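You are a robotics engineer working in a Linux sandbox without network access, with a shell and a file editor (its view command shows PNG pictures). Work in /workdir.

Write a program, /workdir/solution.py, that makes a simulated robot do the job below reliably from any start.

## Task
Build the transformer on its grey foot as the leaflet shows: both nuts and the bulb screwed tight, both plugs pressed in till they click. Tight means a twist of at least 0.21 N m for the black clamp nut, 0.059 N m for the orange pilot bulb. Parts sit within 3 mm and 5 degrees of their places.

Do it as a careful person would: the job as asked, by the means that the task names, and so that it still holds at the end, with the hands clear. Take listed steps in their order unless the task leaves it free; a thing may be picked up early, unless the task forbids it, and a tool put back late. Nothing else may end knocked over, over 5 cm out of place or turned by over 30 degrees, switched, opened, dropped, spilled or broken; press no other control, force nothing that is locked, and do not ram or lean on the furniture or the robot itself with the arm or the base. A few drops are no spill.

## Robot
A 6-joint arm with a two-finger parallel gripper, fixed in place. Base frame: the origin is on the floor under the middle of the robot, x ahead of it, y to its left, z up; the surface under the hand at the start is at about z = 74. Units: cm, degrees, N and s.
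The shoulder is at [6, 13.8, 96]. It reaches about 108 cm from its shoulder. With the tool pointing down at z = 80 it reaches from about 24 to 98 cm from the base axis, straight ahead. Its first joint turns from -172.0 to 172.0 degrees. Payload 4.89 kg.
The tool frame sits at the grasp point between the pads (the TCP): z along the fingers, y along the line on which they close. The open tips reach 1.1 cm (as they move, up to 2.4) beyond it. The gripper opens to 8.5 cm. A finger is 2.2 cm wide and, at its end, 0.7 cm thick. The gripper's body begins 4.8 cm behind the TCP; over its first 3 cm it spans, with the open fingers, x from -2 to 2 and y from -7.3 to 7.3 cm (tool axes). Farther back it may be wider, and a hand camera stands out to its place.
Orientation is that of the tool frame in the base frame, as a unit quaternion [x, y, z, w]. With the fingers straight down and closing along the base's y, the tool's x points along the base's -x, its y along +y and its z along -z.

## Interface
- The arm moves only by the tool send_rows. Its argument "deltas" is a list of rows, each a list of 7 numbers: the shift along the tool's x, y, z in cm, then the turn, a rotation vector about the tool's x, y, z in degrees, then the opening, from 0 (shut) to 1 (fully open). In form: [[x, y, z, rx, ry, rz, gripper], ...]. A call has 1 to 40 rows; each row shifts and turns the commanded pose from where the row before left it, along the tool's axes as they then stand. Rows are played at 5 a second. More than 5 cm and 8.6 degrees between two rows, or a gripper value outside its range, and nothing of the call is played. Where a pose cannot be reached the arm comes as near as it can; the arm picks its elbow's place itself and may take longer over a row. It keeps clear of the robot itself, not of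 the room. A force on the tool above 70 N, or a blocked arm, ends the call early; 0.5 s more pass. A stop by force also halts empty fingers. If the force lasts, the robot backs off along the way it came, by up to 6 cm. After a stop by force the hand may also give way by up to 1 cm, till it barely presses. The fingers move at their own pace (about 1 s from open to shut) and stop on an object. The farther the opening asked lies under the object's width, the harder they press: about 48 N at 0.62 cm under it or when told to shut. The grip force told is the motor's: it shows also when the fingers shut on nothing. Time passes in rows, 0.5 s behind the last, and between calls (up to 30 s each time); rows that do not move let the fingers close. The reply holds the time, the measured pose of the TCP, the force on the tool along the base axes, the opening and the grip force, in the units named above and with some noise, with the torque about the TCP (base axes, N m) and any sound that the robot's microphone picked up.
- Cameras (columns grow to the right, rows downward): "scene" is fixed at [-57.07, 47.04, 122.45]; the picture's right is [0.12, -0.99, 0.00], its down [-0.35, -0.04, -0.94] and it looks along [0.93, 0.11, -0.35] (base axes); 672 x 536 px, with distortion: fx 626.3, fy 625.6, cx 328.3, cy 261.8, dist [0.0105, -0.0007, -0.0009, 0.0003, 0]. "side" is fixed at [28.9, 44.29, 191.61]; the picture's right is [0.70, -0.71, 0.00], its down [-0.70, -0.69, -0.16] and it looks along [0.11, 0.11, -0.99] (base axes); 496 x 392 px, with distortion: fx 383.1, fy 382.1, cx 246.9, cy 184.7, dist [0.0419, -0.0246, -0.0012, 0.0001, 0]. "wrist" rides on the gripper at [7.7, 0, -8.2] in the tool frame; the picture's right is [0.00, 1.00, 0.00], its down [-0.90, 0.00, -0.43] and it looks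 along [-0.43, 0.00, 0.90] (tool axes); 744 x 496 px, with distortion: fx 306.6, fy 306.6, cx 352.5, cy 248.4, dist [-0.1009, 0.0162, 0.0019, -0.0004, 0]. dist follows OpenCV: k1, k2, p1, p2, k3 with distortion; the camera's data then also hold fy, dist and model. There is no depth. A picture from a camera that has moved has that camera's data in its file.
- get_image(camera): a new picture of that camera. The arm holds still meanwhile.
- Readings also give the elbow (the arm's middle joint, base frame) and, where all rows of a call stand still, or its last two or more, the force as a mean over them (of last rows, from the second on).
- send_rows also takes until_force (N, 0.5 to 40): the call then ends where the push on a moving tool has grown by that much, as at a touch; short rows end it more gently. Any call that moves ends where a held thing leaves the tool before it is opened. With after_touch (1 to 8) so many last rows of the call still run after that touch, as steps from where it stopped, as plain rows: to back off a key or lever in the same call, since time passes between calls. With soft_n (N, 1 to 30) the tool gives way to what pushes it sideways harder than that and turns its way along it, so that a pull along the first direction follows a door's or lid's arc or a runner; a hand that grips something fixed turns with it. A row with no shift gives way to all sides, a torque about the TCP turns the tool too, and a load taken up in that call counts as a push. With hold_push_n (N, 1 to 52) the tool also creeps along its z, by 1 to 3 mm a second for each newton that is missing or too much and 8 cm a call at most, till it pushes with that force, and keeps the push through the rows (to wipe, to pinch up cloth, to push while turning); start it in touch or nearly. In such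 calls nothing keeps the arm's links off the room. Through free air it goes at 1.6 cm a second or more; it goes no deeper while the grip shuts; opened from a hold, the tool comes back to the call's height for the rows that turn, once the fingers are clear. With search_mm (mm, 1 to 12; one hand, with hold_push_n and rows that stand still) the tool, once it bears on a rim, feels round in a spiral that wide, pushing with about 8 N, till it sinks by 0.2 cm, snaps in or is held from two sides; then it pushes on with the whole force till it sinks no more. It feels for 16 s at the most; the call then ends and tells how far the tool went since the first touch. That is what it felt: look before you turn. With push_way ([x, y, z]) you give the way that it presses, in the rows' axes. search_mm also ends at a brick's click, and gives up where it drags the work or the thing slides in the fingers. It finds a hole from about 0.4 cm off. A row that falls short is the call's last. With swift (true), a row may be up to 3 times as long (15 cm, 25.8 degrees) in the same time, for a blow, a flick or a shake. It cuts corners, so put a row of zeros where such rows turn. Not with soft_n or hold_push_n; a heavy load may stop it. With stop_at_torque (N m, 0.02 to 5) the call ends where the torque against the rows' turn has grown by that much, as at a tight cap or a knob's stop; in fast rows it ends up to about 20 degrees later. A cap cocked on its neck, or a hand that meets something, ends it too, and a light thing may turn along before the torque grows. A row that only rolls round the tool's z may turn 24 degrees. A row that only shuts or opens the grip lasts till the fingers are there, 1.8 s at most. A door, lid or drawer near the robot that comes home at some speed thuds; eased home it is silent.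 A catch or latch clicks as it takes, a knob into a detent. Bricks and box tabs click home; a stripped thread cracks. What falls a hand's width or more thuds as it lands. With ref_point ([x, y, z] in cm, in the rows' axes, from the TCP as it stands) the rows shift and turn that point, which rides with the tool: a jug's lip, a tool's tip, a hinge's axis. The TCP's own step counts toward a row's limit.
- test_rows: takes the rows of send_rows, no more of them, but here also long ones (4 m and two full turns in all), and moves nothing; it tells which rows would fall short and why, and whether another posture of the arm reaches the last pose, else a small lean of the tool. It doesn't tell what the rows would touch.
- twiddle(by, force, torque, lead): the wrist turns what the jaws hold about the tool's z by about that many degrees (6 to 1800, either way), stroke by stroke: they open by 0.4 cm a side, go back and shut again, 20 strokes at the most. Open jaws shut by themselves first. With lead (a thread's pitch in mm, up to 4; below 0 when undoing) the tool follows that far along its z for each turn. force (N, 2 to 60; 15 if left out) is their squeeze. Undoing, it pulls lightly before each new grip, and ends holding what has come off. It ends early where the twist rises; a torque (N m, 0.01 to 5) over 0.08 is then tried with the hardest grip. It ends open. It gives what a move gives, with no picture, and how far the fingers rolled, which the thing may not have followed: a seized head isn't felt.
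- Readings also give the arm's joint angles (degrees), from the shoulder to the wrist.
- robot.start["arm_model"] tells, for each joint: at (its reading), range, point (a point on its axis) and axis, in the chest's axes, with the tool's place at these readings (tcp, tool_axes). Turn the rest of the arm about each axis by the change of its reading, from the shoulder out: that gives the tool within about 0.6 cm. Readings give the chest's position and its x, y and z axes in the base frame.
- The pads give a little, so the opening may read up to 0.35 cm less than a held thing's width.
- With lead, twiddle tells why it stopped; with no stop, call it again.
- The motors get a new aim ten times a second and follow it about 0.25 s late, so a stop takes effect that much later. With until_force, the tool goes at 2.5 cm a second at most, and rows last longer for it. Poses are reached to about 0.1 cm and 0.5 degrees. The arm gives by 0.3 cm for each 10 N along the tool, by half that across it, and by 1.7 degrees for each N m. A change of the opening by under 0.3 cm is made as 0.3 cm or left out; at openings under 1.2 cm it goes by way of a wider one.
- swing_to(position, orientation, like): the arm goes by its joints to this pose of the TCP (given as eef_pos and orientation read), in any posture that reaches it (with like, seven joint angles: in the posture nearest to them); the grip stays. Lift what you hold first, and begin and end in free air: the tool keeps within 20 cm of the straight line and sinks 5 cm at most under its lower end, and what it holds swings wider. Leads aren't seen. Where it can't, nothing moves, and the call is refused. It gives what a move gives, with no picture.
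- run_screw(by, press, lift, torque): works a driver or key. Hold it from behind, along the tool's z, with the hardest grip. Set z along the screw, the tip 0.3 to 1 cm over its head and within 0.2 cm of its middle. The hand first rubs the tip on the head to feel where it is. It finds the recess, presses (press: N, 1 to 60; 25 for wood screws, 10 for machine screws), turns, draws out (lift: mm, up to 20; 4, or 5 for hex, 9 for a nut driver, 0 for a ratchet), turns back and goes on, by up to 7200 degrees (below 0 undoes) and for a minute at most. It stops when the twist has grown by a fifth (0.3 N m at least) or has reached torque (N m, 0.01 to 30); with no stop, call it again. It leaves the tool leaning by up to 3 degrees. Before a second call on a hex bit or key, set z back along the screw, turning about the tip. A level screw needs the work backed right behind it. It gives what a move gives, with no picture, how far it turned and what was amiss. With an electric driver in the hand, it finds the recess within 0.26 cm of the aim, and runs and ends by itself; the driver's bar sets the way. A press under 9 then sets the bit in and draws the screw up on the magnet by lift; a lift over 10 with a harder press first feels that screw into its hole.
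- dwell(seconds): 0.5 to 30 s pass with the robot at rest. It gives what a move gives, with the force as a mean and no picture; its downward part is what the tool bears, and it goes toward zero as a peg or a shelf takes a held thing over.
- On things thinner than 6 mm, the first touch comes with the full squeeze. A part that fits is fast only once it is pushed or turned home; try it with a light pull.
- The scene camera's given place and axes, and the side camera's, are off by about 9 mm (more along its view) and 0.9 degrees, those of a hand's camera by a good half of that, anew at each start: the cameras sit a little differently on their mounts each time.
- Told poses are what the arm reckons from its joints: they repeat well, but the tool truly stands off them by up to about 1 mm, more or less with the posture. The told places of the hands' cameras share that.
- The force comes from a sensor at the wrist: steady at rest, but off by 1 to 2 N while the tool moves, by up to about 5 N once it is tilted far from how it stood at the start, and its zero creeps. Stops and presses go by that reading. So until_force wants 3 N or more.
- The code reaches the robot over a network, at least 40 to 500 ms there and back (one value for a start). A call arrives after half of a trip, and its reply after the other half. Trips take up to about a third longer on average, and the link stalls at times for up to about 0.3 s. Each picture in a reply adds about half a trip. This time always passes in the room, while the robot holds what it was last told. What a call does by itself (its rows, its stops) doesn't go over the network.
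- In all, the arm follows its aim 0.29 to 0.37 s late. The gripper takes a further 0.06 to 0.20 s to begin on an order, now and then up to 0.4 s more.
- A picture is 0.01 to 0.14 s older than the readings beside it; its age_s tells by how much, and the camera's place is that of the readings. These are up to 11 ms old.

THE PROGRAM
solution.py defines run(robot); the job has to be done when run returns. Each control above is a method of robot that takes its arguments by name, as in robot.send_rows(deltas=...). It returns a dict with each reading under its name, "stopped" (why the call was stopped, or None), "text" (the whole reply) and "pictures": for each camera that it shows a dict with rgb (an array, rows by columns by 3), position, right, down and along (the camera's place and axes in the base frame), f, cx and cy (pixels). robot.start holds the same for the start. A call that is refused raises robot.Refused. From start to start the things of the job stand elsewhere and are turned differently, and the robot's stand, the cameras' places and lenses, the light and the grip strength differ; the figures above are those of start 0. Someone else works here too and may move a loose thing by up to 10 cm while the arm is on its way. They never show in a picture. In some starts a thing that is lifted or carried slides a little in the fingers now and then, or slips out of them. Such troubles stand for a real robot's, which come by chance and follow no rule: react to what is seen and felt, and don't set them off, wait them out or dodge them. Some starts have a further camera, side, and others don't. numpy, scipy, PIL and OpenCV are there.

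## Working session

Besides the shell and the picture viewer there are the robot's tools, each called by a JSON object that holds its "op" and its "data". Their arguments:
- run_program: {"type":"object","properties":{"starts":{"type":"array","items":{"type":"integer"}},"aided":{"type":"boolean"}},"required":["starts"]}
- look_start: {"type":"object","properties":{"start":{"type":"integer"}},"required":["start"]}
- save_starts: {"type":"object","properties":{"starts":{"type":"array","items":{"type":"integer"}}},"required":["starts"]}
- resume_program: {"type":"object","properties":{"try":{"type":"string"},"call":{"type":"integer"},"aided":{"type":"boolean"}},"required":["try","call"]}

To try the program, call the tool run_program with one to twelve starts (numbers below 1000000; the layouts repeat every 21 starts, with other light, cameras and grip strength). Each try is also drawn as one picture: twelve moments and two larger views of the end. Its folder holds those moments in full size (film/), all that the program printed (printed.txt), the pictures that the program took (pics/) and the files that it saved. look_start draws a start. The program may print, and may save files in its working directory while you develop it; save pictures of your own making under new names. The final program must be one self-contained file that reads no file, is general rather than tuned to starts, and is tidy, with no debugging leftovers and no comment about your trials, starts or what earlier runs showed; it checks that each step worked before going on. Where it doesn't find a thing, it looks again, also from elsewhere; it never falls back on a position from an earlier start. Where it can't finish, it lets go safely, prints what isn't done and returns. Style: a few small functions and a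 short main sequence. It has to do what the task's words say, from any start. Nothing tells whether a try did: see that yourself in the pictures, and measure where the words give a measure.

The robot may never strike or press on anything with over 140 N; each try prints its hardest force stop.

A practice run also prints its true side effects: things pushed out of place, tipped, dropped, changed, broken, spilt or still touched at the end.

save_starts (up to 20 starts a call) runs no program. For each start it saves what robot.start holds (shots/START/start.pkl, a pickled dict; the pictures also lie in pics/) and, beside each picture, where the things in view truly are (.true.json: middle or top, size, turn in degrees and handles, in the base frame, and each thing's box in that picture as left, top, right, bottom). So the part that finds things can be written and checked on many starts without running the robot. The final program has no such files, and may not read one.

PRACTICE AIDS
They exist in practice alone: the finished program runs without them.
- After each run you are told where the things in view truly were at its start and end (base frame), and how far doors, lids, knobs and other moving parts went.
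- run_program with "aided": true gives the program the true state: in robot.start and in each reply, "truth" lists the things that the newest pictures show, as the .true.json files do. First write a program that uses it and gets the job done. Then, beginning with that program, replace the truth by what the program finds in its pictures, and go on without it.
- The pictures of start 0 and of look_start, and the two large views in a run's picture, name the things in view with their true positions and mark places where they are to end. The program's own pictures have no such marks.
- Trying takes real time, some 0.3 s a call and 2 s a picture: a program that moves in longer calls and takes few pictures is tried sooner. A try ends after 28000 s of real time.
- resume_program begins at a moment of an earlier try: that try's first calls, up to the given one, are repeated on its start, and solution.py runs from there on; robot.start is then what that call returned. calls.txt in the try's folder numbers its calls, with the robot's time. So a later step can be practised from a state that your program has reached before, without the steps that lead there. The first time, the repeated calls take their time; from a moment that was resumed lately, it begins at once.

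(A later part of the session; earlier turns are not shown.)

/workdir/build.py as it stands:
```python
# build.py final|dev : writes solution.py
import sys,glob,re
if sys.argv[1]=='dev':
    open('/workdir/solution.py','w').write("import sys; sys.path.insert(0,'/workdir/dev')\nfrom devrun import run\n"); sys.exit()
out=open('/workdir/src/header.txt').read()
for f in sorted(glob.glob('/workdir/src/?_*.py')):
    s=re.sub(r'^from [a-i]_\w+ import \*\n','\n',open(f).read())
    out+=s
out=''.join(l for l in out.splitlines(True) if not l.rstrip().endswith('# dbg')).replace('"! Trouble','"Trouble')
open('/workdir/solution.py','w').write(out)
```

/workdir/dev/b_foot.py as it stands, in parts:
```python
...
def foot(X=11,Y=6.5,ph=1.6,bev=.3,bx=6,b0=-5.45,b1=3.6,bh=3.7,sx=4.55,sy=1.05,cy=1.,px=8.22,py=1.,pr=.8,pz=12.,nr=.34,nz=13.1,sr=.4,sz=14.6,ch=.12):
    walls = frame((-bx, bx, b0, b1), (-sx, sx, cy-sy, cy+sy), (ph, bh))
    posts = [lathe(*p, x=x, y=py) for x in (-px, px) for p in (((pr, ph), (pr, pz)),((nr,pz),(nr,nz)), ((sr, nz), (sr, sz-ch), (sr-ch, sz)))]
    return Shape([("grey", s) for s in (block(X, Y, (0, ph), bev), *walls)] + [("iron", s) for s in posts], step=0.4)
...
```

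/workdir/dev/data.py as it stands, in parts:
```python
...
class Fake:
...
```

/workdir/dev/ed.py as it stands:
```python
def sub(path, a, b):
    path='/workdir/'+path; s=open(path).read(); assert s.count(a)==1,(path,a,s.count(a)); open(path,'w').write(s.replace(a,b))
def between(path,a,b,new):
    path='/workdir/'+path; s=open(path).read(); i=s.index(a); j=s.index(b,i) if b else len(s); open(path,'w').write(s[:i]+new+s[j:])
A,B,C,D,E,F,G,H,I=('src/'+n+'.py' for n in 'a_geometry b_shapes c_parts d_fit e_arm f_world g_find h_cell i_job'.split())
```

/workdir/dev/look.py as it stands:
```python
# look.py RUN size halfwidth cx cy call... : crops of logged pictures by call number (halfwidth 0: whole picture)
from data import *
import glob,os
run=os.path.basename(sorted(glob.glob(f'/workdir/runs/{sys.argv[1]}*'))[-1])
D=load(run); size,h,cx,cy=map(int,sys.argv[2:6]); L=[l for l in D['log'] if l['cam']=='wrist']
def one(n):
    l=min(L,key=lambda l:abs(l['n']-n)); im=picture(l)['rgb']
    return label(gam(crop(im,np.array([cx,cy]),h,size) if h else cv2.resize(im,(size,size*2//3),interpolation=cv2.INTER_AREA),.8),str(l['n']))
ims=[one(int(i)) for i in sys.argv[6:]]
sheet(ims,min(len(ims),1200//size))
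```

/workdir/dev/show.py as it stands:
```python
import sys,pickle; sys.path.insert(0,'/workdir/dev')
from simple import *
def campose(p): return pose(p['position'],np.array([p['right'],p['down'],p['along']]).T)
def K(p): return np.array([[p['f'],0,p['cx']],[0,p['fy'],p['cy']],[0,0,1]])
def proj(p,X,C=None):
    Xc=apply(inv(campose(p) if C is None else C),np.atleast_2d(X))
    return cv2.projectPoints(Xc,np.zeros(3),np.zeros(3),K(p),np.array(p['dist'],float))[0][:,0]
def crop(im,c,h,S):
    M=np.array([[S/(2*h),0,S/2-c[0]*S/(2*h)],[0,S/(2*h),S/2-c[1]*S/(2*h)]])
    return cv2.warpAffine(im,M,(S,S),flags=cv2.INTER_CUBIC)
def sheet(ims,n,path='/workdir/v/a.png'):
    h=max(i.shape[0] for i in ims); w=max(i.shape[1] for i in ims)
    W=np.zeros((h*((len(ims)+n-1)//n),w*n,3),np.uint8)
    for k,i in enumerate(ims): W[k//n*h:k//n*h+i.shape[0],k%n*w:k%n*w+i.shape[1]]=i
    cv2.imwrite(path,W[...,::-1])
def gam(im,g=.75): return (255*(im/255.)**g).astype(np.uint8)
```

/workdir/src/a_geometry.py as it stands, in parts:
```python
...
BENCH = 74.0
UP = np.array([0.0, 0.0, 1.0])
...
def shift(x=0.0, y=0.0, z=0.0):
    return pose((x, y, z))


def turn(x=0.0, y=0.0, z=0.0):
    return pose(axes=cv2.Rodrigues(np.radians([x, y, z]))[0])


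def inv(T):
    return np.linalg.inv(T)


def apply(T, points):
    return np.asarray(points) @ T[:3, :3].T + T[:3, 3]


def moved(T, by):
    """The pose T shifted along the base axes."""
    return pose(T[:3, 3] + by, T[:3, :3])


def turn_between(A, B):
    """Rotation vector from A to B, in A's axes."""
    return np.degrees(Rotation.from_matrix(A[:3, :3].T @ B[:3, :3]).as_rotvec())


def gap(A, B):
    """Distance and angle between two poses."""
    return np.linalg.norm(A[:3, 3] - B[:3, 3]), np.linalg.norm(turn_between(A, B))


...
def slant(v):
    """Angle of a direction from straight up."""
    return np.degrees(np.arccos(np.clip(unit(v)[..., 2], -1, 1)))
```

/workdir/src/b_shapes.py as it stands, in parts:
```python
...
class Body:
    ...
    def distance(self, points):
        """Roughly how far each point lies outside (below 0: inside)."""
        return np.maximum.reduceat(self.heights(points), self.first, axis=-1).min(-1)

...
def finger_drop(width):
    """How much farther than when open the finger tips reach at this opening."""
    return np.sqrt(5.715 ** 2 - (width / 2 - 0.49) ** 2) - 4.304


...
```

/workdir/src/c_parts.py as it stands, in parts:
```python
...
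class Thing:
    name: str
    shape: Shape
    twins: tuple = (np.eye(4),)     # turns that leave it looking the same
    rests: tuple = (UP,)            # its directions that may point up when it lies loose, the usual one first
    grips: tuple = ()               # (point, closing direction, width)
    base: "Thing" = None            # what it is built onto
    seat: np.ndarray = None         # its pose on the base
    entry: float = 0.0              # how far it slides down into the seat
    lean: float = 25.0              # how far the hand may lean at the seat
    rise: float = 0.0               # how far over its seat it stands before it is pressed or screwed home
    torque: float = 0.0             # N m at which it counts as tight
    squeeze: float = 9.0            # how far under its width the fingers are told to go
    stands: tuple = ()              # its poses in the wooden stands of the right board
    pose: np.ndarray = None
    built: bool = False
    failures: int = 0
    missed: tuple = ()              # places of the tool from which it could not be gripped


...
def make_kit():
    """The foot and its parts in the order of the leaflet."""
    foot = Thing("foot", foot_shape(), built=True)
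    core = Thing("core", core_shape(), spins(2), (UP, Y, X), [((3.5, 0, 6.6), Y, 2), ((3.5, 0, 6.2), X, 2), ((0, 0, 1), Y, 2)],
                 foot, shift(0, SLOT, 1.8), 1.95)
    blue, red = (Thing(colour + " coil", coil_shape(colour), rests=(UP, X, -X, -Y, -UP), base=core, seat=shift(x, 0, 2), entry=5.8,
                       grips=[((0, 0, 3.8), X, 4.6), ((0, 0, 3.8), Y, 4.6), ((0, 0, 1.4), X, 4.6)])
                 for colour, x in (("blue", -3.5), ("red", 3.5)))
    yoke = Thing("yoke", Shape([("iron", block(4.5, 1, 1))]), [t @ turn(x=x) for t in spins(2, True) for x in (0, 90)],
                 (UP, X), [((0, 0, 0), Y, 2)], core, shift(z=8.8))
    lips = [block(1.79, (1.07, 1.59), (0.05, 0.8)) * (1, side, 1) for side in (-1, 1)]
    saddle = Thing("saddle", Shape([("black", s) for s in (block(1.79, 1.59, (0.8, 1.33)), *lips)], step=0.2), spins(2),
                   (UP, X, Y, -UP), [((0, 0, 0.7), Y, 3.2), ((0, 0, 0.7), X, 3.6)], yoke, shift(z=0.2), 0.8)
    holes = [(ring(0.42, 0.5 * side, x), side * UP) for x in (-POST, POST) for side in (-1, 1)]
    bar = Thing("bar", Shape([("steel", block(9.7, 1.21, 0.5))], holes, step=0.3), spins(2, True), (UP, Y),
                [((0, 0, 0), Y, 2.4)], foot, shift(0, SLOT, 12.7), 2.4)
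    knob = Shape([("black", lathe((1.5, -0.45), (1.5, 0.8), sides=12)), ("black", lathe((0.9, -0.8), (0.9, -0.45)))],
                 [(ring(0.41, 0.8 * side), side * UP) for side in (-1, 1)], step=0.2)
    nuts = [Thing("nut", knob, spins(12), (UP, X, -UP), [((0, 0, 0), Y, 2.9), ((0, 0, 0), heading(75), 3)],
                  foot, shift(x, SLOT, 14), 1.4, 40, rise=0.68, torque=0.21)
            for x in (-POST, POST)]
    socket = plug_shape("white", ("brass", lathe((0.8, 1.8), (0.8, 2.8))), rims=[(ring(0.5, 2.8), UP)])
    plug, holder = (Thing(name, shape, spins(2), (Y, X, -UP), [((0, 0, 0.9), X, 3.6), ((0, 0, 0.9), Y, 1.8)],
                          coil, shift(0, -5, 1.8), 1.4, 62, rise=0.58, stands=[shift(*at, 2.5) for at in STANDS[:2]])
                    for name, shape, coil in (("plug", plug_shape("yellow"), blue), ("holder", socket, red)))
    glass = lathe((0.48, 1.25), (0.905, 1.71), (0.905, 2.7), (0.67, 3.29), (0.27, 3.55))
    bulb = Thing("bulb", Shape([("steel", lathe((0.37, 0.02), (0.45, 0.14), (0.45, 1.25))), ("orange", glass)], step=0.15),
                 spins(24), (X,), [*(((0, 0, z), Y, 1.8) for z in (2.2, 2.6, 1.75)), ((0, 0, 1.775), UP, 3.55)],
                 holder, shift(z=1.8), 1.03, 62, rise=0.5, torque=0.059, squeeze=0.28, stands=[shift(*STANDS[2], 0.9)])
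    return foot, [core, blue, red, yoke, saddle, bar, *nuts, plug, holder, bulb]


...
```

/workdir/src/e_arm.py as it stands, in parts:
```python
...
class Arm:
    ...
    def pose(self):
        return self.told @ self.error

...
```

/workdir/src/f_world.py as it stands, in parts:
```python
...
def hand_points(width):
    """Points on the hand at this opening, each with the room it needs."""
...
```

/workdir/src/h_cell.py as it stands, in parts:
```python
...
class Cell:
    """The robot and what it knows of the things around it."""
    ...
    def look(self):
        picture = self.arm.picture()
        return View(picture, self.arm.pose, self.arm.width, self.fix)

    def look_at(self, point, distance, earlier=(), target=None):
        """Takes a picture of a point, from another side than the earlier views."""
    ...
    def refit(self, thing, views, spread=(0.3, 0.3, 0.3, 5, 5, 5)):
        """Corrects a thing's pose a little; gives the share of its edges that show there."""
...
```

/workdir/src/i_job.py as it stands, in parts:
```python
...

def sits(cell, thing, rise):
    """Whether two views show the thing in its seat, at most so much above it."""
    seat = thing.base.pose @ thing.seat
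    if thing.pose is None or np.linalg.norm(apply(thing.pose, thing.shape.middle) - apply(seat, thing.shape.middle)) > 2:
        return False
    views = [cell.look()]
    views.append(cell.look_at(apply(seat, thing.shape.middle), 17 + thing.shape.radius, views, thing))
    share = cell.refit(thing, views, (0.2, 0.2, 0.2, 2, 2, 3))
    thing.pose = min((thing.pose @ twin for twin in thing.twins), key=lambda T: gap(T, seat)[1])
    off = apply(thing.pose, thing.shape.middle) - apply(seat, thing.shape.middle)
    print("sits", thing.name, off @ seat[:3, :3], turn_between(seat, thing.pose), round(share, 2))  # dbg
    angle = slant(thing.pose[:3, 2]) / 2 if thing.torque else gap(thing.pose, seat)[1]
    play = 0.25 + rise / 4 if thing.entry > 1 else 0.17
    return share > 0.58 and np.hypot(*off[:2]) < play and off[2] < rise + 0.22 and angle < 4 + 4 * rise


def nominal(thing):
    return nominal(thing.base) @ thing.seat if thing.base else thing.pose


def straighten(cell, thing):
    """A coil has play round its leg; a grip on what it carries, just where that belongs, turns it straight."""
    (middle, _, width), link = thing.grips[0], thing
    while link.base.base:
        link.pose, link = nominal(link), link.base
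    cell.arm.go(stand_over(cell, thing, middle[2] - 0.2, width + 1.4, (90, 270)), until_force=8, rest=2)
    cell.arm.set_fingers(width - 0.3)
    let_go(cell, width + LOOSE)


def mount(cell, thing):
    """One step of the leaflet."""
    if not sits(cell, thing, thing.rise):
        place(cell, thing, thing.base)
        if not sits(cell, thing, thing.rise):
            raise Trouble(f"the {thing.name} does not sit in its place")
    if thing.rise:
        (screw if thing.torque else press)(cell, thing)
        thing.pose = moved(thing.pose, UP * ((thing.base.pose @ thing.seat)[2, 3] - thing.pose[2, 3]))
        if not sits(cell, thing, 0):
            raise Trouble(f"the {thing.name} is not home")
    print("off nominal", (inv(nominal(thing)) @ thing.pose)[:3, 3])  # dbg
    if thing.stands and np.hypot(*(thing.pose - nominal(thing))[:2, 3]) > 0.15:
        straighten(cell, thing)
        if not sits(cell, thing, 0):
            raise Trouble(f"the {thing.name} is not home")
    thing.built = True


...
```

View /workdir/v/a.png

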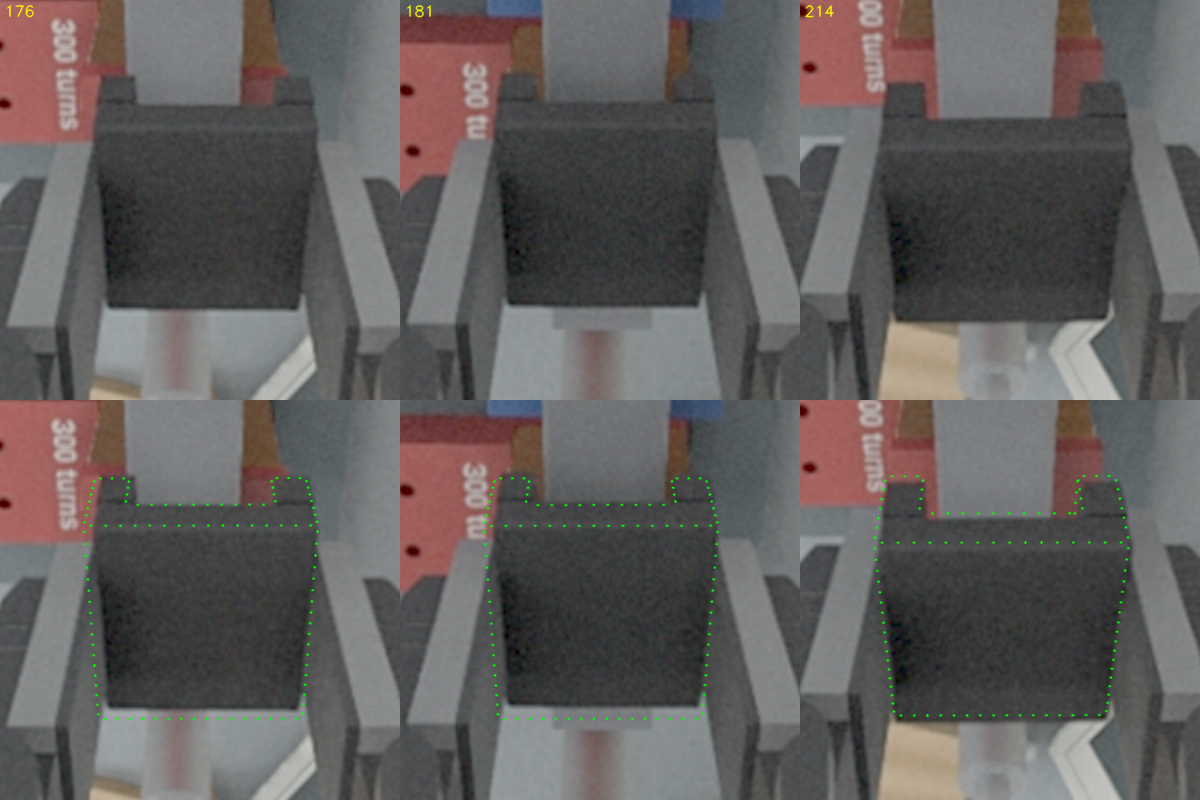

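```bash
cd /workdir/dev && cat > t.py <<'E'
from ed import *
sub(C,'''    rise: float = 0.0 ''','''    play: float = 0.25              # how far beside its place it may show once it is seated
    rise: float = 0.0 ''')
sub(C,'''[((0, 0, 0), Y, 2)], core, shift(z=8.8))''','''[((0, 0, 0), Y, 2)], core, shift(z=8.8), play=0.14)''')
sub(C,'''yoke, shift(z=0.2), 0.8)''','''yoke, shift(z=0.2), 0.8, play=0.19, squeeze=0.35)''')
sub(C,'''1.4, 40, rise=0.68''','''1.4, 40, 0.4, rise=0.68''')
sub(C,'''1.4, 62, rise=0.58''','''1.4, 62, 0.5, rise=0.58''')
sub(C,'''1.03, 62, rise=0.5''','''1.03, 62, 0.5, rise=0.5''')
between(I,'def sits(','def straighten(','''def nominal(thing):
    """Where a part belongs on the foot."""
    return nominal(thing.base) @ thing.seat if thing.base else thing.pose


def astray(thing):
    return apply(thing.pose, thing.shape.middle) - apply(nominal(thing), thing.shape.middle)


def sits(cell, thing, rise):
    """Whether two views show the thing in its seat, at most so much above it."""
    if thing.pose is None or np.linalg.norm(astray(thing)) > 2:
        return False
    seat, views = nominal(thing), [cell.look()]
    views.append(cell.look_at(apply(seat, thing.shape.middle), 17 + thing.shape.radius, views, thing))
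    share = cell.refit(thing, views, (0.2, 0.2, 0.2, 2, 2, 3))
    thing.pose = min((thing.pose @ twin for twin in thing.twins), key=lambda T: gap(T, seat)[1])
    off, angle = astray(thing), slant(thing.pose[:3, 2]) / 2 if thing.torque else gap(thing.pose, seat)[1]
    print("sits", thing.name, off @ seat[:3, :3], turn_between(seat, thing.pose), round(share, 2))  # dbg
    return share > 0.58 and np.hypot(*off[:2]) < thing.play + 0.02 * thing.failures and off[2] < rise + 0.22 and angle < 4.3 + 4 * rise


''')
sub(I,'''    print("off nominal", (inv(nominal(thing)) @ thing.pose)[:3, 3])  # dbg
    if thing.stands and np.hypot(*(thing.pose - nominal(thing))[:2, 3]) > 0.15:''','''    if thing.stands and np.hypot(*astray(thing)[:2]) > 0.17:''')
sub(I,'''thing.pose = moved(thing.pose, UP * ((thing.base.pose @ thing.seat)[2, 3] - thing.pose[2, 3]))''','''thing.pose = moved(thing.pose, -UP * astray(thing)[2])''')
sub('dev/sum.py',"""        elif l.startswith('off nominal'): v=np.hypot(*map(float,re.findall(r'-?\\d+\\.\\d*',l)[:2])); out+=f' OFF{v:.2f}'*int(v>.15)""",
"""        elif l.startswith('sits'):
            v=[float(x) for x in re.findall(r'-?\\d+\\.\\d*',l)]; o=np.hypot(*v[:2]); out+=f' off{o:.2f}'*int(o>.14)+f' sh{v[6]}'*int(v[6]<.68)+f' yaw{v[5]:.0f}'*int(abs(v[5])>3 and 'nut' not in l and 'bulb' not in l)""")
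E
python t.py && cd .. && python build.py dev && grep -n "def finger_drop" -A12 src/b_shapes.py && grep -n "def hand_solids" -A25 src/b_shapes.py
```

```text
128:def finger_drop(width):
129-    """How much farther than when open the finger tips reach at this opening."""
130-    return np.sqrt(5.715 ** 2 - (width / 2 - 0.49) ** 2) - 4.304
131-
132-
133-def hand_solids(width):
134-    """The gripper and its camera in the tool's axes; the first two solids are the finger tips."""
135-    y, z = width / 2, finger_drop(width) * 0.94
136-    swing = np.radians(41.1) - np.arcsin((y - 0.49) / 5.715)
137-    knuckle = (3.06 + 3.18 * np.cos(swing - 0.13), -8.34 + 3.18 * np.sin(swing - 0.13))
138-
139-    def link(half, *joints):
140-        return np.array([(x, a + 0.62 * c, b + 0.62 * s) for a, b in joints for x in (-half, half)
133:def hand_solids(width):
134-    """The gripper and its camera in the tool's axes; the first two solids are the finger tips."""
135-    y, z = width / 2, finger_drop(width) * 0.94
136-    swing = np.radians(41.1) - np.arcsin((y - 0.49) / 5.715)
137-    knuckle = (3.06 + 3.18 * np.cos(swing - 0.13), -8.34 + 3.18 * np.sin(swing - 0.13))
138-
139-    def link(half, *joints):
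140-        return np.array([(x, a + 0.62 * c, b + 0.62 * s) for a, b in joints for x in (-half, half)
141-                         for c, s, _ in map(heading, range(0, 360, 60))])
142-
143-    finger = [np.vstack([block(1.1, (y, y + 0.72), (z - 2.65, z + 1.1)), block(0.8, (y, y + 1.3), (z - 2.65, z - 1.4))]),
144-              link(1.35, (y + 0.8, z - 3.2), (y + 2.5, z - 4.04)),
145-              link(1.95, (1.27, -7.69), (y + 0.8, z - 3.38)),
146-              link(1.35, (y + 2.5, z - 4.04), knuckle, (3.06, -8.34))]
147-    camera = apply(shift(7.7, 0, -8.2) @ turn(y=-25.5), block(1.5, 1.5, (-3.2, -0.2)))
148-    return [*(solid * (1, side, 1) for solid in finger for side in (1, -1)),
149-            np.vstack([block(2.0, 2.2, (-7.8, -4.8)), block(2.0, 3.7, (-8.5, -7.0))]),
150-            np.vstack([block(2.0, 3.7, (-8.5, -7.4)), lathe((3.9, -9.6), (3.9, -20), sides=12)]),
151-            block((-5.9, -3), 1.8, (-12.3, -8.0)),
152-            np.vstack([camera, block((3, 4), 0.7, (-13, -11.5))])]
```

{"op": "run_program", "data": {"starts": [10,14,15,16]}}

```text
start 10: the program ran to its end; ended at 1068 s after 437 calls; force stops 0; side effects: none; picture: runs/029_start10/film.png
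truly, at the start (base frame, cm): transformer foot middle [63.2, -7.6, 81.3], turned -63.0 degrees; iron core middle [66.8, 44.8, 77.9], turned 177.0 degrees; blue coil middle [58.8, 18.4, 77.5], turned 163.0 degrees; red coil middle [71.3, -51.0, 77.5], turned 120.0 degrees; iron yoke middle [51.2, 20.4, 75.9], turned -100.0 degrees; rubber saddle middle [46.6, 31.0, 75.6], turned -171.0 degrees; clamp bar middle [73.7, 28.2, 76.2], turned -94.0 degrees; black clamp nut middle [80.1, -45.9, 74.8], turned 97.0 degrees; black clamp nut middle [59.2, -57.2, 75.3], turned -92.0 degrees; yellow link plug middle [43.4, -47.4, 74.9], turned -28.0 degrees; white bulb holder middle [56.5, -49.0, 75.9], turned 165.0 degrees; orange pilot bulb middle [75.8, -28.3, 74.9], turned 66.0 degrees
truly, at the end (base frame, cm): transformer foot middle [64.0, -7.6, 81.3], turned -58.0 degrees; iron core middle [64.9, -7.1, 79.7], turned 122.0 degrees; blue coil middle [61.4, -5.2, 80.4], turned -58.0 degrees; red coil middle [65.0, -11.1, 80.4], turned -60.0 degrees; iron yoke middle [65.1, -6.8, 84.6], turned 126.0 degrees; rubber saddle middle [65.0, -6.5, 85.5], turned 125.0 degrees; clamp bar middle [64.9, -7.0, 86.7], turned 122.0 degrees; black clamp nut middle [60.6, -0.1, 88.8], turned 114.0 degrees; black clamp nut middle [69.2, -14.0, 88.8], turned -90.0 degrees; yellow link plug middle [58.8, -6.8, 79.8], turned 122.0 degrees; white bulb holder middle [62.4, -12.6, 80.3], turned 120.0 degrees; orange pilot bulb middle [62.5, -12.7, 83.3], turned -71.0 degrees; transformer leaflet middle [88.1, -8.0, 87.3], turned -90.0 degrees; right transformer parts board middle [61.5, -43.6, 75.2], turned -84.0 degrees; left transformer parts board middle [61.7, 29.1, 74.8], turned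 -94.0 degrees
! Trouble: the bulb did not come tight.

start 14: the program ran to its end; ended at 817 s after 365 calls; force stops 0; side effects: none; picture: runs/029_start14/film.png
truly, at the start (base frame, cm): transformer foot middle [63.0, 1.3, 81.3], turned -95.0 degrees; iron core middle [69.7, 48.7, 78.8], turned -60.0 degrees; blue coil middle [71.2, 23.3, 77.2], turned -121.0 degrees; red coil middle [90.0, -30.1, 76.6], turned 79.0 degrees; iron yoke middle [54.4, 23.3, 75.5], turned 155.0 degrees; rubber saddle middle [57.7, 39.3, 75.6], turned 6.0 degrees; clamp bar middle [78.0, 37.3, 76.2], turned -91.0 degrees; black clamp nut middle [32.2, -14.3, 74.8], turned 75.0 degrees; black clamp nut middle [72.3, -30.7, 75.7], turned 174.0 degrees; yellow link plug middle [45.0, -20.5, 75.0], turned -158.0 degrees; white bulb holder middle [50.9, -44.9, 75.8], turned -130.0 degrees; orange pilot bulb middle [72.2, -39.0, 75.8], turned 102.0 degrees; right transformer parts board middle [62.8, -30.1, 75.2], turned -78.0 degrees
truly, at the end (base frame, cm): transformer foot middle [63.0, 1.3, 81.3], turned -95.0 degrees; iron core middle [64.1, 1.2, 79.7], turned -95.0 degrees; blue coil middle [62.4, 4.9, 80.4], turned -96.0 degrees; red coil middle [61.8, -2.1, 80.4], turned -96.0 degrees; iron yoke middle [64.0, 1.1, 84.6], turned 85.0 degrees; rubber saddle middle [64.0, 1.3, 85.5], turned -95.0 degrees; clamp bar middle [64.0, 1.2, 86.7], turned 85.0 degrees; black clamp nut middle [63.3, -7.0, 88.8], turned 101.0 degrees; black clamp nut middle [64.8, 9.4, 88.8], turned -50.0 degrees; yellow link plug middle [59.4, 5.1, 79.8], turned 84.0 degrees; white bulb holder middle [58.8, -1.8, 80.3], turned 84.0 degrees; orange pilot bulb middle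 [58.8, -1.8, 83.2], turned 80.0 degrees; transformer leaflet middle [88.1, 2.0, 87.3], turned -90.0 degrees; right transformer parts board middle [62.8, -30.1, 75.2], turned -78.0 degrees; left transformer parts board middle [66.0, 37.6, 74.8], turned -91.0 degrees

start 15: the program ran to its end; ended at 944 s after 373 calls; force stops 0; side effects: none; picture: runs/029_start15/film.png
truly, at the start (base frame, cm): transformer foot middle [68.0, 8.2, 81.3], turned -87.0 degrees; iron core middle [76.9, 23.9, 77.9], turned -156.0 degrees; blue coil middle [69.0, 48.4, 77.5], turned -164.0 degrees; red coil middle [53.3, 9.7, 76.6], turned 179.0 degrees; iron yoke middle [73.5, 59.0, 75.0], turned 173.0 degrees; rubber saddle middle [55.8, 26.6, 75.4], turned -92.0 degrees; clamp bar middle [79.1, 42.7, 76.2], turned -83.0 degrees; black clamp nut middle [97.7, -19.9, 74.8], turned -82.0 degrees; black clamp nut middle [56.2, -39.3, 75.7], turned 106.0 degrees; yellow link plug middle [79.3, -33.4, 75.8], turned 164.0 degrees; white bulb holder middle [60.0, -40.8, 75.8], turned -126.0 degrees; orange pilot bulb middle [45.6, -6.6, 74.9], turned -81.0 degrees; right transformer parts board middle [69.0, -29.6, 75.2], turned -95.0 degrees
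truly, at the end (base frame, cm): transformer foot middle [68.0, 8.2, 81.3], turned -87.0 degrees; iron core middle [69.0, 8.3, 79.7], turned 94.0 degrees; blue coil middle [66.8, 11.6, 80.4], turned -86.0 degrees; red coil middle [67.2, 4.6, 80.4], turned -87.0 degrees; iron yoke middle [69.0, 8.2, 84.6], turned 93.0 degrees; rubber saddle middle [69.0, 8.2, 85.5], turned 93.0 degrees; clamp bar middle [69.0, 8.2, 86.7], turned 93.0 degrees; black clamp nut middle [68.5, 16.4, 88.8], turned -124.0 degrees; black clamp nut middle [69.4, 0.0, 88.8], turned 29.0 degrees; yellow link plug middle [63.8, 11.4, 79.8], turned 94.0 degrees; white bulb holder middle [64.2, 4.5, 80.3], turned 93.0 degrees; orange pilot bulb middle [64.2, 4.5, 83.2], turned -177.0 degrees; transformer leaflet middle [93.1, 7.0, 87.3], turned -90.0 degrees; right transformer parts board middle [69.0, -29.6, 75.2], turned -95.0 degrees; left transformer parts board middle [67.2, 41.3, 74.8], turned -83.0 degrees
! Trouble: the arm stopped on its way: stopped in row 3: the held thing left the tool; the commanded pose is now the measured one.

start 16: the program ran to its end; ended at 794 s after 380 calls; force stops 0; side effects: none; picture: runs/029_start16/film.png
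truly, at the start (base frame, cm): transformer foot middle [41.8, 58.9, 81.3], turned -14.0 degrees; iron core middle [-1.1, 57.1, 78.8], turned 130.0 degrees; blue coil middle [18.0, 32.9, 76.6], turned 76.0 degrees; red coil middle [96.3, 49.6, 76.6], turned 70.0 degrees; iron yoke middle [34.4, 37.7, 75.0], turned 70.0 degrees; rubber saddle middle [24.9, 63.7, 74.7], turned -130.0 degrees; clamp bar middle [8.2, 70.6, 76.2], turned 7.0 degrees; black clamp nut middle [63.1, 62.2, 75.0], turned 47.0 degrees; black clamp nut middle [85.8, 67.3, 75.7], turned -174.0 degrees; yellow link plug middle [66.6, 53.3, 75.8], turned 23.0 degrees; white bulb holder middle [62.2, 57.4, 75.4], turned -178.0 degrees; orange pilot bulb middle [59.2, 53.6, 74.9], turned 118.0 degrees
truly, at the end (base frame, cm): transformer foot middle [41.8, 58.9, 81.3], turned -14.0 degrees; iron core middle [42.1, 59.9, 79.7], turned -15.0 degrees; blue coil middle [38.2, 58.8, 80.4], turned -14.0 degrees; red coil middle [44.9, 57.1, 80.4], turned -17.0 degrees; iron yoke middle [42.0, 59.9, 84.6], turned -15.0 degrees; rubber saddle middle [42.0, 59.9, 85.5], turned 165.0 degrees; clamp bar middle [42.0, 59.9, 86.7], turned -14.0 degrees; black clamp nut middle [34.1, 61.9, 88.8], turned 36.0 degrees; black clamp nut middle [50.0, 57.9, 88.8], turned -179.0 degrees; yellow link plug middle [37.4, 55.9, 79.8], turned 166.0 degrees; white bulb holder middle [44.0, 54.2, 80.3], turned 163.0 degrees; orange pilot bulb middle [44.0, 54.1, 83.2], turned -139.0 degrees; transformer leaflet middle [43.0, 83.1, 87.3], turned 0.0 degrees; right transformer parts board middle [75.9, 53.4, 75.2], turned -5.0 degrees; left transformer parts board middle [9.7, 58.6, 74.8], turned 7.0 degrees
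```

```bash
cd /workdir && python dev/sum.py 029 && awk '/^== bulb/{f=1} f' runs/029_start10/log.txt | tr -s ' ' | cut -c1-260 | head -90
```

```text
029_start10: | park@32 BL6 SL57 low0.54 f-0.06 low0.5 f-0.12 | core@76 L0 | blue@98 L0 slid f0.07 | red@123 L0 slid f-0.04 | yoke@148 L1 slid f0.07 | sadd@173 L2 slid f-0. off0.16 | bar@198 L2 d0.5 s-0.1 | nut@221 L7 | nut@243 L16 d0.3 s0.1 | plug@266 L39 d0.5 s0.0 | hold@300 L61 d0.8 s0.0 off0.15 off0.18 | bulb@345 L0 low0.43 f-0.09 low0.45 d0.5 s-0.0 off0.21 T0.0
      [! Trouble: the bulb did not come tight.]
      [follow foot 0.15 [1.15 1.95]] off0.36 T0.09 off0.16 | end@437 t=1163
029_start14: | park@32 SL21 f0.08 | core@58 L0 | blue@80 L10 | red@102 L0 | yoke@124 L11 | sadd@146 L1 slid f0.01 | bar@171 L4 | nut@193 L1 | nut@215 L7 | plug@237 L51 d0.3 s0.0 off0.21 off0.21 | hold@281 L46 d0.5 s-0.1 | bulb@314 L0 f0.01 T0.1 off0.22 | end@365 t=881
029_start15: | park@32 SL58 f0. | core@58 L0 | blue@80 L0
      [! Trouble: the arm stopped on its way: stopped in row 3: the held thing left the tool; the commanded] (blue coil 1.28 [-1.09  3.62  0.91]) L0 slid f-0.05 off0.14 | red@130 L0 | yoke@152 L1 | sadd@174 L13 | bar@196 L3 | nut@218 L15 | nut@240 L1 | plug@262 L46 | hold@294 L45 slid f-0.08 d0.5 s0.3 r0.0 | bulb@332 L0 f-0.01 T0.11 | end@373 t=974
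029_start16: | park@32 SL51 low0.6 f0.1 low0.64 | core@58 L0 | blue@80 L0 | red@102 BL38 L0 | yoke@139 L1 (yoke 0.67 [-3.45 -6.06 -0.01]) L1 | sadd@172 L2 low0.6 low0.6 | bar@194 L1 | nut@216 L14 | nut@238 L31 | plug@260 L45 | hold@292 BL16 L52 d0.4 s-0.1 | bulb@340 L7 slid f-0.35 T0.1 off0.14 | end@380 t=857
== bulb 345 t=828
 #346 786s 11 p=55.03 -52.03 86.10 F=0.3 -0.5 -0.1 M=0.01 0.11 0.00 w=4.42/0 
 #347 pic 108 bulb
 #348 789s 8 p=49.15 -51.56 83.14 F=-2.0 0.7 -0.8 M=-0.02 -0.40 0.01 w=4.42/0 
 #349 pic 109 bulb
 #350 792s 2 p=49.15 -51.55 83.13 F=-2.0 0.4 -1.3 M=0.00 -0.33 0.04 w=3.39/0 
 #351 796s 19 p=56.05 -51.86 83.80 F=0.1 0.0 0.2 M=-0.02 0.07 -0.02 w=3.39/0 
 #352 pic 110 bulb
take bulb shift [0.02 0. ] [0.77 0.8 ] lean 0.0 grasp [-0. 0. 3.91] [0. 1. 0.] [ 0. 0. -1.] 3.4 holder
 #353 798s 3 p=56.09 -51.97 81.80 F=0.6 -0.6 -0.2 M=0.04 0.05 0.00 w=3.39/0 
 #354 801s 3 until_force=8 p=56.09 -51.98 78.74 F=0.5 -0.6 -0.2 M=0.05 0.04 0.01 w=3.39/0 
 #355 802s 2 p=56.10 -51.98 78.76 F=0.5 -0.4 -0.2 M=0.05 0.10 0.01 w=1.95/19 
 #356 804s 4 p=56.09 -51.96 82.29 F=0.5 0.0 -0.5 M=-0.01 0.10 -0.01 w=1.95/19 
 #357 807s 11 p=61.18 -12.52 88.21 F=0.2 0.7 -0.5 M=0.01 0.07 0.00 w=1.95/19 
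 #358 pic 111 bulb
 slid? 0.43 0.39
 held [-0. 0. -0.] [-0.01 -0. 0. ] 0.43
 base [-0. -0.05 -0. ] [ 0. 0.01 -0.01] 0.88
 #359 810s 3 p=60.67 -12.81 87.68 F=0.8 -0.3 0.1 M=-0.02 0.08 0.00 w=1.95/19 
 #360 814s 21 until_force=4 p=60.72 -12.78 86.25 F=0.7 0.0 0.7 M=-0.03 0.07 0.01 w=1.95/19 stopped in row 16: touch 
 felt [ 0.06 -0. -0.09]
 #361 815s 1 p=60.69 -12.79 87.09 F=0.7 0.3 -0.8 M=-0.05 0.12 0.00 w=1.95/19 
 #362 817s 3 p=61.32 -12.48 87.02 F=0.1 0.0 0.3 M=-0.05 -0.05 0.00 w=1.95/19 
 #363 pic 112 bulb
 slid? 0.45 0.45
 held [ 0. -0.01 0. ] [ 0.01 0.02 -0. ] 0.45
 base [-0. 0.01 0. ] [0. 0. 0.03] 0.81
 #364 819s 3 p=61.30 -12.50 86.62 F=0.1 -0.2 0.1 M=-0.03 0.04 0.00 w=1.95/19 
 #365 821s 8 until_force=7 p=61.37 -12.55 86.18 F=1.2 -0.8 1.3 M=-0.01 0.11 -0.01 w=1.95/19 stopped in row 6: touch 
down to 0.5
 #366 826s 3 hold_push_n=12 search_mm=3 p=61.41 -12.68 85.65 F=-0.4 0.7 8.1 M=-0.03 0.09 -0.02 w=1.76/17 stopped in row 3: it sank and bears again, or is held from two sides {'the tool went since the first touch': [0.04, -0.13, -0.53]}
searched to -0.03
 #367 828s 2 p=61.42 -12.68 85.65 F=0.6 -0.1 0.1 M=0.01 0.12 -0.01 w=2.62/0 
 #368 829s 5 p=61.53 -12.67 90.65 F=0.1 0.1 -0.2 M=-0.02 0.06 0.00 w=2.62/0 
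 #369 pic 113 bulb
 #370 834s 17 p=60.91 -13.82 92.72 F=0.6 -0.3 -0.1 M=0.03 0.09 0.01 w=2.62/0 
 #371 pic 114 bulb
sits bulb [0.2 0.06 0.63] [ 0.01 0.01 -0.88] 0.79
 #372 836s 2 p=60.91 -13.82 92.71 F=0.6 -0.2 0.0 M=0.02 0.06 0.01 w=2.94/0 
 #373 841s 19 p=61.26 -12.67 90.19 F=0.6 -0.4 -0.2 M=0.05 0.08 0.00 w=2.94/0 
 #374 pic 115 bulb
 #375 843s 3 p=61.30 -12.76 88.14 F=1.0 -0.5 -0.0 M=0.07 0.14 0.01 w=2.94/0 
 #376 845s 3 until_force=8 p=61.27 -12.70 86.14 F=0.7 -0.2 0.1 M=0.01 0.07 0.02 w=2.94/0 
 #377 949s twiddle by=1080 force=20 torque=0.07965 lead=1.2 p=61.22 -12.71 87.80 F=-0.1 0.0 0.3 M=-0.02 -0.01 0.00 w=0.0/34 the grip shut on nothing {'fingers rolled': 760.0, 'strokes': 6}
 #378 950s 2 p=61.22 -12.71 87.81 F=-0.1 0.0 0.2 M=0.01 0.03 0.00 w=0.0/34 
 #379 952s 2 p=61.22 -12.71 87.81 F=-0.1 0.0 0.2 M=0.00 0.00 0.00 w=1.41/0 
 #380 953s 2 p=61.22 -12.71 87.81 F=0.6 -0.1 0.4 M=0.02 0.10 0.01 w=1.41/0 
 #381 954s 2 p=61.22 -12.70 87.81 F=0.4 -0.3 -0.2 M=0.04 0.07 0.00 w=1.41/0 
 #382 956s 2 p=61.22 -12.70 87.81 F=0.0 0.0 0.3 M=-0.01 0.02 -0.01 w=1.41/0 
 #383 957s 2 p=61.22 -12.70 87.81 F=0.6 0.3 0.6 M=-0.04 0.10 0.01 w=1.41/0 
 #384 958s 2 p=61.22 -12.70 87.82 F=0.4 0.1 0.6 M=-0.04 0.08 0.02 w=1.41/0 
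 #385 960s 2 p=61.22 -12.70 87.82 F=0.9 -0.1 0.3 M=0.00 0.17 0.00 w=1.41/0 
 #386 961s 2 p=61.22 -12.70 87.82 F=0.4 -0.1 0.0 M=0.01 0.07 0.00 w=1.41/0 
 #387 962s 2 p=61.22 -12.70 87.82 F=0.3 -1.0 0.3 M=0.13 0.06 0.01 w=1.41/0 
 #388 964s 2 p=61.22 -12.70 87.82 F=1.0 -0.3 -0.3 M=0.03 0.15 0.00 w=1.41/0 
 #389 965s 2 p=61.23 -12.69 87.82 F=0.0 -0.1 0.1 M=0.00 0.02 -0.01 w=1.41/0 
 #390 966s 2 p=61.22 -12.69 87.83 F=0.4 -0.2 0.1 M=0.03 0.07 0.00 w=1.41/0 
 #391 968s 2 p=61.23 -12.69 87.83 F=0.3 0.0 -0.2 M=0.00 0.07 0.00 w=1.41/0 
 twist 0.0 11
 #392 969s 2 p=61.22 -12.69 87.83 F=0.2 0.1 -0.4 M=-0.03 0.07 0.00 w=3.01/0 
 #393 971s 5 p=61.17 -12.71 92.80 F=0.4 0.2 -0.1 M=-0.03 0.11 -0.01 w=3.01/0 
! Trouble: the bulb did not come tight.
 #394 972s 2 p=61.17 -12.71 92.80 F=0.5 0.3 -0.3 M=-0.06 0.10 -0.01 w=3.01/0 
 #395 974s 5 p=61.19 -12.71 97.78 F=0.6 -0.2 -0.1 M=0.08 0.16 -0.01 w=3.01/0 
 #396 976s 3 until_force=25 p=61.23 -12.75 98.82 F=0.8 -0.5 0.2 M=0.06 0.13 -0.01 w=3.01/0 
 #397 977s 2 until_force=10 p=61.23 -12.75 98.82 F=0.8 -0.2 0.1 M=0.03 0.13 -0.02 w=3.01/0 
 #398 980s 8 p=60.62 -7.35 101.28 F=0.6 -0.3 -0.3 M=0.08 0.14 -0.01 w=3.01/0 
 #399 pic 116 bulb
 #400 984s 16 p=58.06 -14.22 99.74 F=-0.1 -0.5 -0.6 M=0.09 -0.02 0.04 w=3.01/0 
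 #401 pic 117 bulb
 #402 988s 9 p=49.10 -8.09 95.89 F=-2.5 0.6 -0.7 M=-0.04 -0.34 0.04 w=3.01/0 
 #403 pic 118 bulb
follow foot 0.15 [1.15 1.95]
 #404 994s 11 p=60.94 -39.13 94.82 F=0.0 0.0 0.3 M=-0.04 0.02 -0.01 w=3.01/0 
 #405 pic 119 bulb
 #406 997s 8 p=53.78 -46.60 93.65 F=-0.3 0.3 -0.8 M=-0.02 -0.06 0.01 w=3.01/0 
 #407 pic 120 bulb
 #408 1000s 7 p=66.46 -50.27 93.60 F=1.1 0.3 0.6 M=0.03 0.25 0.00 w=3.01/0 q3=23.1/22.9 
 #409 pic 121 bulb
 #410 pic 122 bulb
 #411 1004s 12 p=63.38 -11.59 92.74 F=0.4 0.0 -0.1 M=0.03 0.08 0.01 w=3.01/0 
 #412 pic 123 bulb
sits bulb [ 0.33 -0.15 0.26] [ 0. 0.01 -0.88] 0.75
 #413 1006s 2 p=63.38 -11.59 92.75 F=0.4 -0.3 0.3 M=0.00 0.05 0.01 w=3.01/0 
 #414 1008s 5 p=62.62 -12.97 89.76 F=0.8 -0.4 -0.1 M=0.07 0.15 0.01 w=3.01/0 
 #415 pic 124 bulb
 #416 1010s 3 p=62.56 -12.88 87.80 F=0.5 -0.1 -0.1 M=-0.01 0.06 0.02 w=3.01/0 
 #417 1012s 3 until_force=8 p=62.53 -12.99 85.81 F=0.7 -0.2 -0.1 M=0.02 0.12 0.02 w=3.01/0 
 #418 1040s twiddle by=1080 force=20 torque=0.07965 lead=1.2 p=62.56 -12.91 85.66 F=1.2 -0.0 -0.1 M=-0.05 0.17 0.00 w=2.72/0 the twist at the wrist rose to the torque asked for {'fingers rolled': 281.0, 'strokes': 4}
 #419 1042s 2 p=62.56 -12.91 85.66 F=1.1 0.2 -0.1 M=-0.03 0.17 0.01 w=2.72/0 
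```

```bash
cd /workdir && grep -h twiddle runs/02[6-9]*/log.txt | cut -c1-230; ls runs/029_start10/film; cd dev && python look.py 029_start10 600 0 0 0 371 374 399 415
```

```text
  #380 820s twiddle by=1080 force=20 torque=0.07965 lead=1.2 p=43.34 56.34 85.95 F=1.0 0.3 0.6 M=0.01 0.10 -0.02 w=2.64/0 the twist at the wrist rose to the torque asked for {'fingers rolled': 1027.0, 'strokes': 8}
  #381 823s twiddle by=1080 force=20 torque=0.07965 lead=1.2 p=46.31 61.69 85.44 F=1.4 0.7 -0.3 M=-0.11 0.21 0.01 w=2.6/0  {'fingers rolled': 1000.0, 'strokes': 7}
  #382 847s twiddle by=1080 force=20 torque=0.07965 lead=1.2 p=46.32 61.70 85.40 F=1.2 0.9 -0.4 M=-0.09 0.17 0.02 w=2.65/0 the twist at the wrist rose to the torque asked for {'fingers rolled': 81.0, 'strokes': 3}
  #366 836s twiddle by=1080 force=20 torque=0.07965 lead=1.2 p=60.25 -14.05 85.69 F=1.4 0.3 -0.5 M=-0.08 0.24 -0.02 w=2.65/0 the twist at the wrist rose to the torque asked for {'fingers rolled': 1024.0, 'strokes': 8}
  #443 1012s twiddle by=1080 force=20 torque=0.07965 lead=1.2 p=51.31 53.73 85.71 F=0.5 0.5 -0.4 M=-0.07 0.07 0.00 w=2.64/0 the twist at the wrist rose to the torque asked for {'fingers rolled': 1028.0, 'strokes': 8}
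  #393 888s twiddle by=1080 force=20 torque=0.07965 lead=1.2 p=74.32 23.18 85.78 F=-0.1 0.5 0.3 M=-0.07 -0.02 -0.01 w=2.64/0 the twist at the wrist rose to the torque asked for {'fingers rolled': 1031.0, 'strokes': 8}
  #372 938s twiddle by=1080 force=20 torque=0.07965 lead=1.2 p=60.79 -11.70 85.62 F=0.7 0.7 0.4 M=-0.14 0.11 0.00 w=2.64/0 the twist at the wrist rose to the torque asked for {'fingers rolled': 1032.0, 'strokes': 8}
  #377 949s twiddle by=1080 force=20 torque=0.07965 lead=1.2 p=61.22 -12.71 87.80 F=-0.1 0.0 0.3 M=-0.02 -0.01 0.00 w=0.0/34 the grip shut on nothing {'fingers rolled': 760.0, 'strokes': 6}
  #418 1040s twiddle by=1080 force=20 torque=0.07965 lead=1.2 p=62.56 -12.91 85.66 F=1.2 -0.0 -0.1 M=-0.05 0.17 0.00 w=2.72/0 the twist at the wrist rose to the torque asked for {'fingers rolled': 281.0, 'strokes': 4}
  #345 769s twiddle by=1080 force=20 torque=0.07965 lead=1.2 p=58.77 -1.67 85.64 F=-0.2 -0.1 0.5 M=0.04 0.02 0.01 w=2.64/0  {'fingers rolled': 1060.0, 'strokes': 7}
  #346 790s twiddle by=1080 force=20 torque=0.07965 lead=1.2 p=58.65 -1.60 85.66 F=0.1 -0.4 0.4 M=0.01 -0.03 0.02 w=2.72/0 the twist at the wrist rose to the torque asked for {'fingers rolled': 9.0, 'strokes': 2}
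  #363 907s twiddle by=1080 force=20 torque=0.07965 lead=1.2 p=64.33 4.41 85.63 F=-0.2 0.2 -0.1 M=-0.07 -0.06 0.00 w=2.63/0  {'fingers rolled': 1070.0, 'strokes': 7}
  #364 928s twiddle by=1080 force=20 torque=0.07965 lead=1.2 p=64.32 4.39 85.65 F=0.2 -0.3 -0.3 M=-0.03 -0.02 -0.01 w=2.63/0 the twist at the wrist rose to the torque asked for {'fingers rolled': 1.0, 'strokes': 2}
  #371 782s twiddle by=1080 force=20 torque=0.07965 lead=1.2 p=43.98 54.23 85.91 F=-0.0 -0.0 -0.1 M=0.01 -0.03 0.00 w=2.72/0 the twist at the wrist rose to the torque asked for {'fingers rolled': 1024.0, 'strokes': 8}
00_0s.png
01_34s.png
02_96s.png
03_133s.png
04_180s.png
05_232s.png
06_320s.png
07_399s.png
08_495s.png
09_618s.png
10_807s.png
11_1068s.png
```

View /workdir/v/a.png

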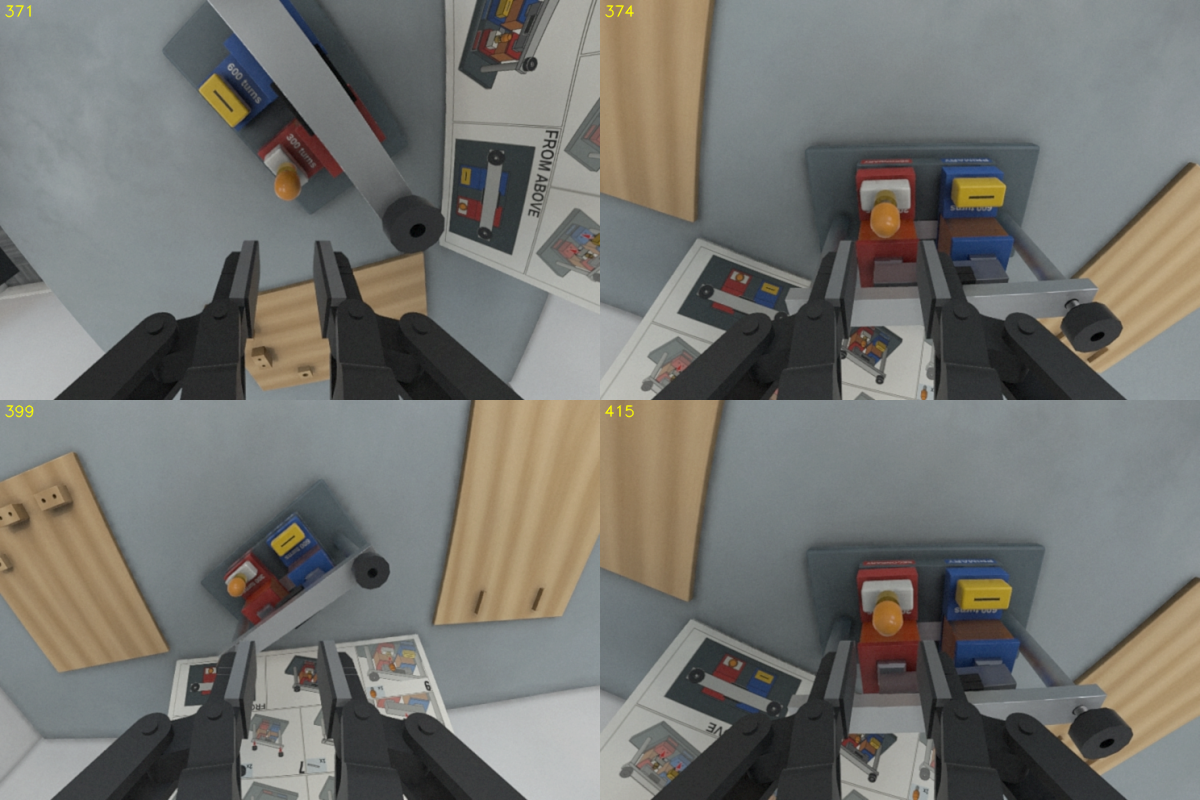

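```bash
cd /workdir/dev && cat > t.py <<'E'
from data import *
from i_job import *
cell=Cell(Fake()); cell.foot.pose=pose((60,0,BENCH))
for p in cell.parts: p.pose=nominal(p)
bulb=cell.parts[-1]; nut=cell.parts[7]; bar=cell.parts[5]
for up in (0,0.8):
  nut.pose=moved(nominal(nut),up*UP)
  for z in (85.4,85.65,85.9,86.2):
    out=[]
    for w in (1.8,2.7,3.0):
      for dx in (0,.3):
        P=hand_points(w)[:,:3]; res=[]
        for th in (nut,bar,cell.foot):
            d=[th.shape.distance(apply(inv(th.pose)@pose((63.5+dx,-4,z))@turn(z=a)@turn(y=180),P)).min() for a in range(0,180,5)]
            res.append(min(d))
        out.append(f'w{w} dx{dx}: '+' '.join(f'{r:.2f}' for r in res))
    print(up,z,' | '.join(out))
print(apply(bulb.pose,(0,0,3.55)),1.1+.94*finger_drop(1.8),1.1+.94*finger_drop(3.0))
E
OMP_NUM_THREADS=1 python t.py
```

```text
0 85.4 w1.8 dx0: 0.55 0.36 1.69 | w1.8 dx0.3: 0.41 0.36 1.54 | w2.7 dx0: 0.37 0.32 1.52 | w2.7 dx0.3: 0.37 0.32 1.37 | w3.0 dx0: 0.41 0.23 1.46 | w3.0 dx0.3: 0.34 0.23 1.30
0 85.65 w1.8 dx0: 0.66 0.61 1.87 | w1.8 dx0.3: 0.66 0.61 1.72 | w2.7 dx0: 0.62 0.32 1.69 | w2.7 dx0.3: 0.47 0.32 1.54 | w3.0 dx0: 0.56 0.44 1.63 | w3.0 dx0.3: 0.34 0.44 1.44
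0 85.9 w1.8 dx0: 0.91 0.74 2.04 | w1.8 dx0.3: 0.90 0.74 1.89 | w2.7 dx0: 0.69 0.47 1.79 | w2.7 dx0.3: 0.47 0.47 1.59 | w3.0 dx0: 0.56 0.49 1.65 | w3.0 dx0.3: 0.34 0.49 1.44
0 86.2 w1.8 dx0: 1.10 0.77 2.19 | w1.8 dx0.3: 0.90 0.77 2.01 | w2.7 dx0: 0.69 0.65 1.80 | w2.7 dx0.3: 0.51 0.65 1.59 | w3.0 dx0: 0.56 0.60 1.65 | w3.0 dx0.3: 0.36 0.60 1.44
0.8 85.4 w1.8 dx0: 0.26 0.36 1.69 | w1.8 dx0.3: 0.25 0.36 1.54 | w2.7 dx0: 0.35 0.32 1.52 | w2.7 dx0.3: 0.19 0.32 1.37 | w3.0 dx0: 0.23 0.23 1.46 | w3.0 dx0.3: 0.08 0.23 1.30
0.8 85.65 w1.8 dx0: 0.42 0.61 1.87 | w1.8 dx0.3: 0.27 0.61 1.72 | w2.7 dx0: 0.35 0.32 1.69 | w2.7 dx0.3: 0.19 0.32 1.54 | w3.0 dx0: 0.23 0.44 1.63 | w3.0 dx0.3: 0.08 0.44 1.44
0.8 85.9 w1.8 dx0: 0.51 0.74 2.04 | w1.8 dx0.3: 0.35 0.74 1.89 | w2.7 dx0: 0.35 0.47 1.79 | w2.7 dx0.3: 0.19 0.47 1.59 | w3.0 dx0: 0.23 0.49 1.65 | w3.0 dx0.3: 0.11 0.49 1.44
0.8 86.2 w1.8 dx0: 0.55 0.77 2.19 | w1.8 dx0.3: 0.41 0.77 2.01 | w2.7 dx0: 0.37 0.65 1.80 | w2.7 dx0.3: 0.37 0.65 1.59 | w3.0 dx0: 0.41 0.60 1.65 | w3.0 dx0.3: 0.34 0.60 1.44
[63.5  -4.   84.95] 2.4124976692428666 2.3417817776127317
```

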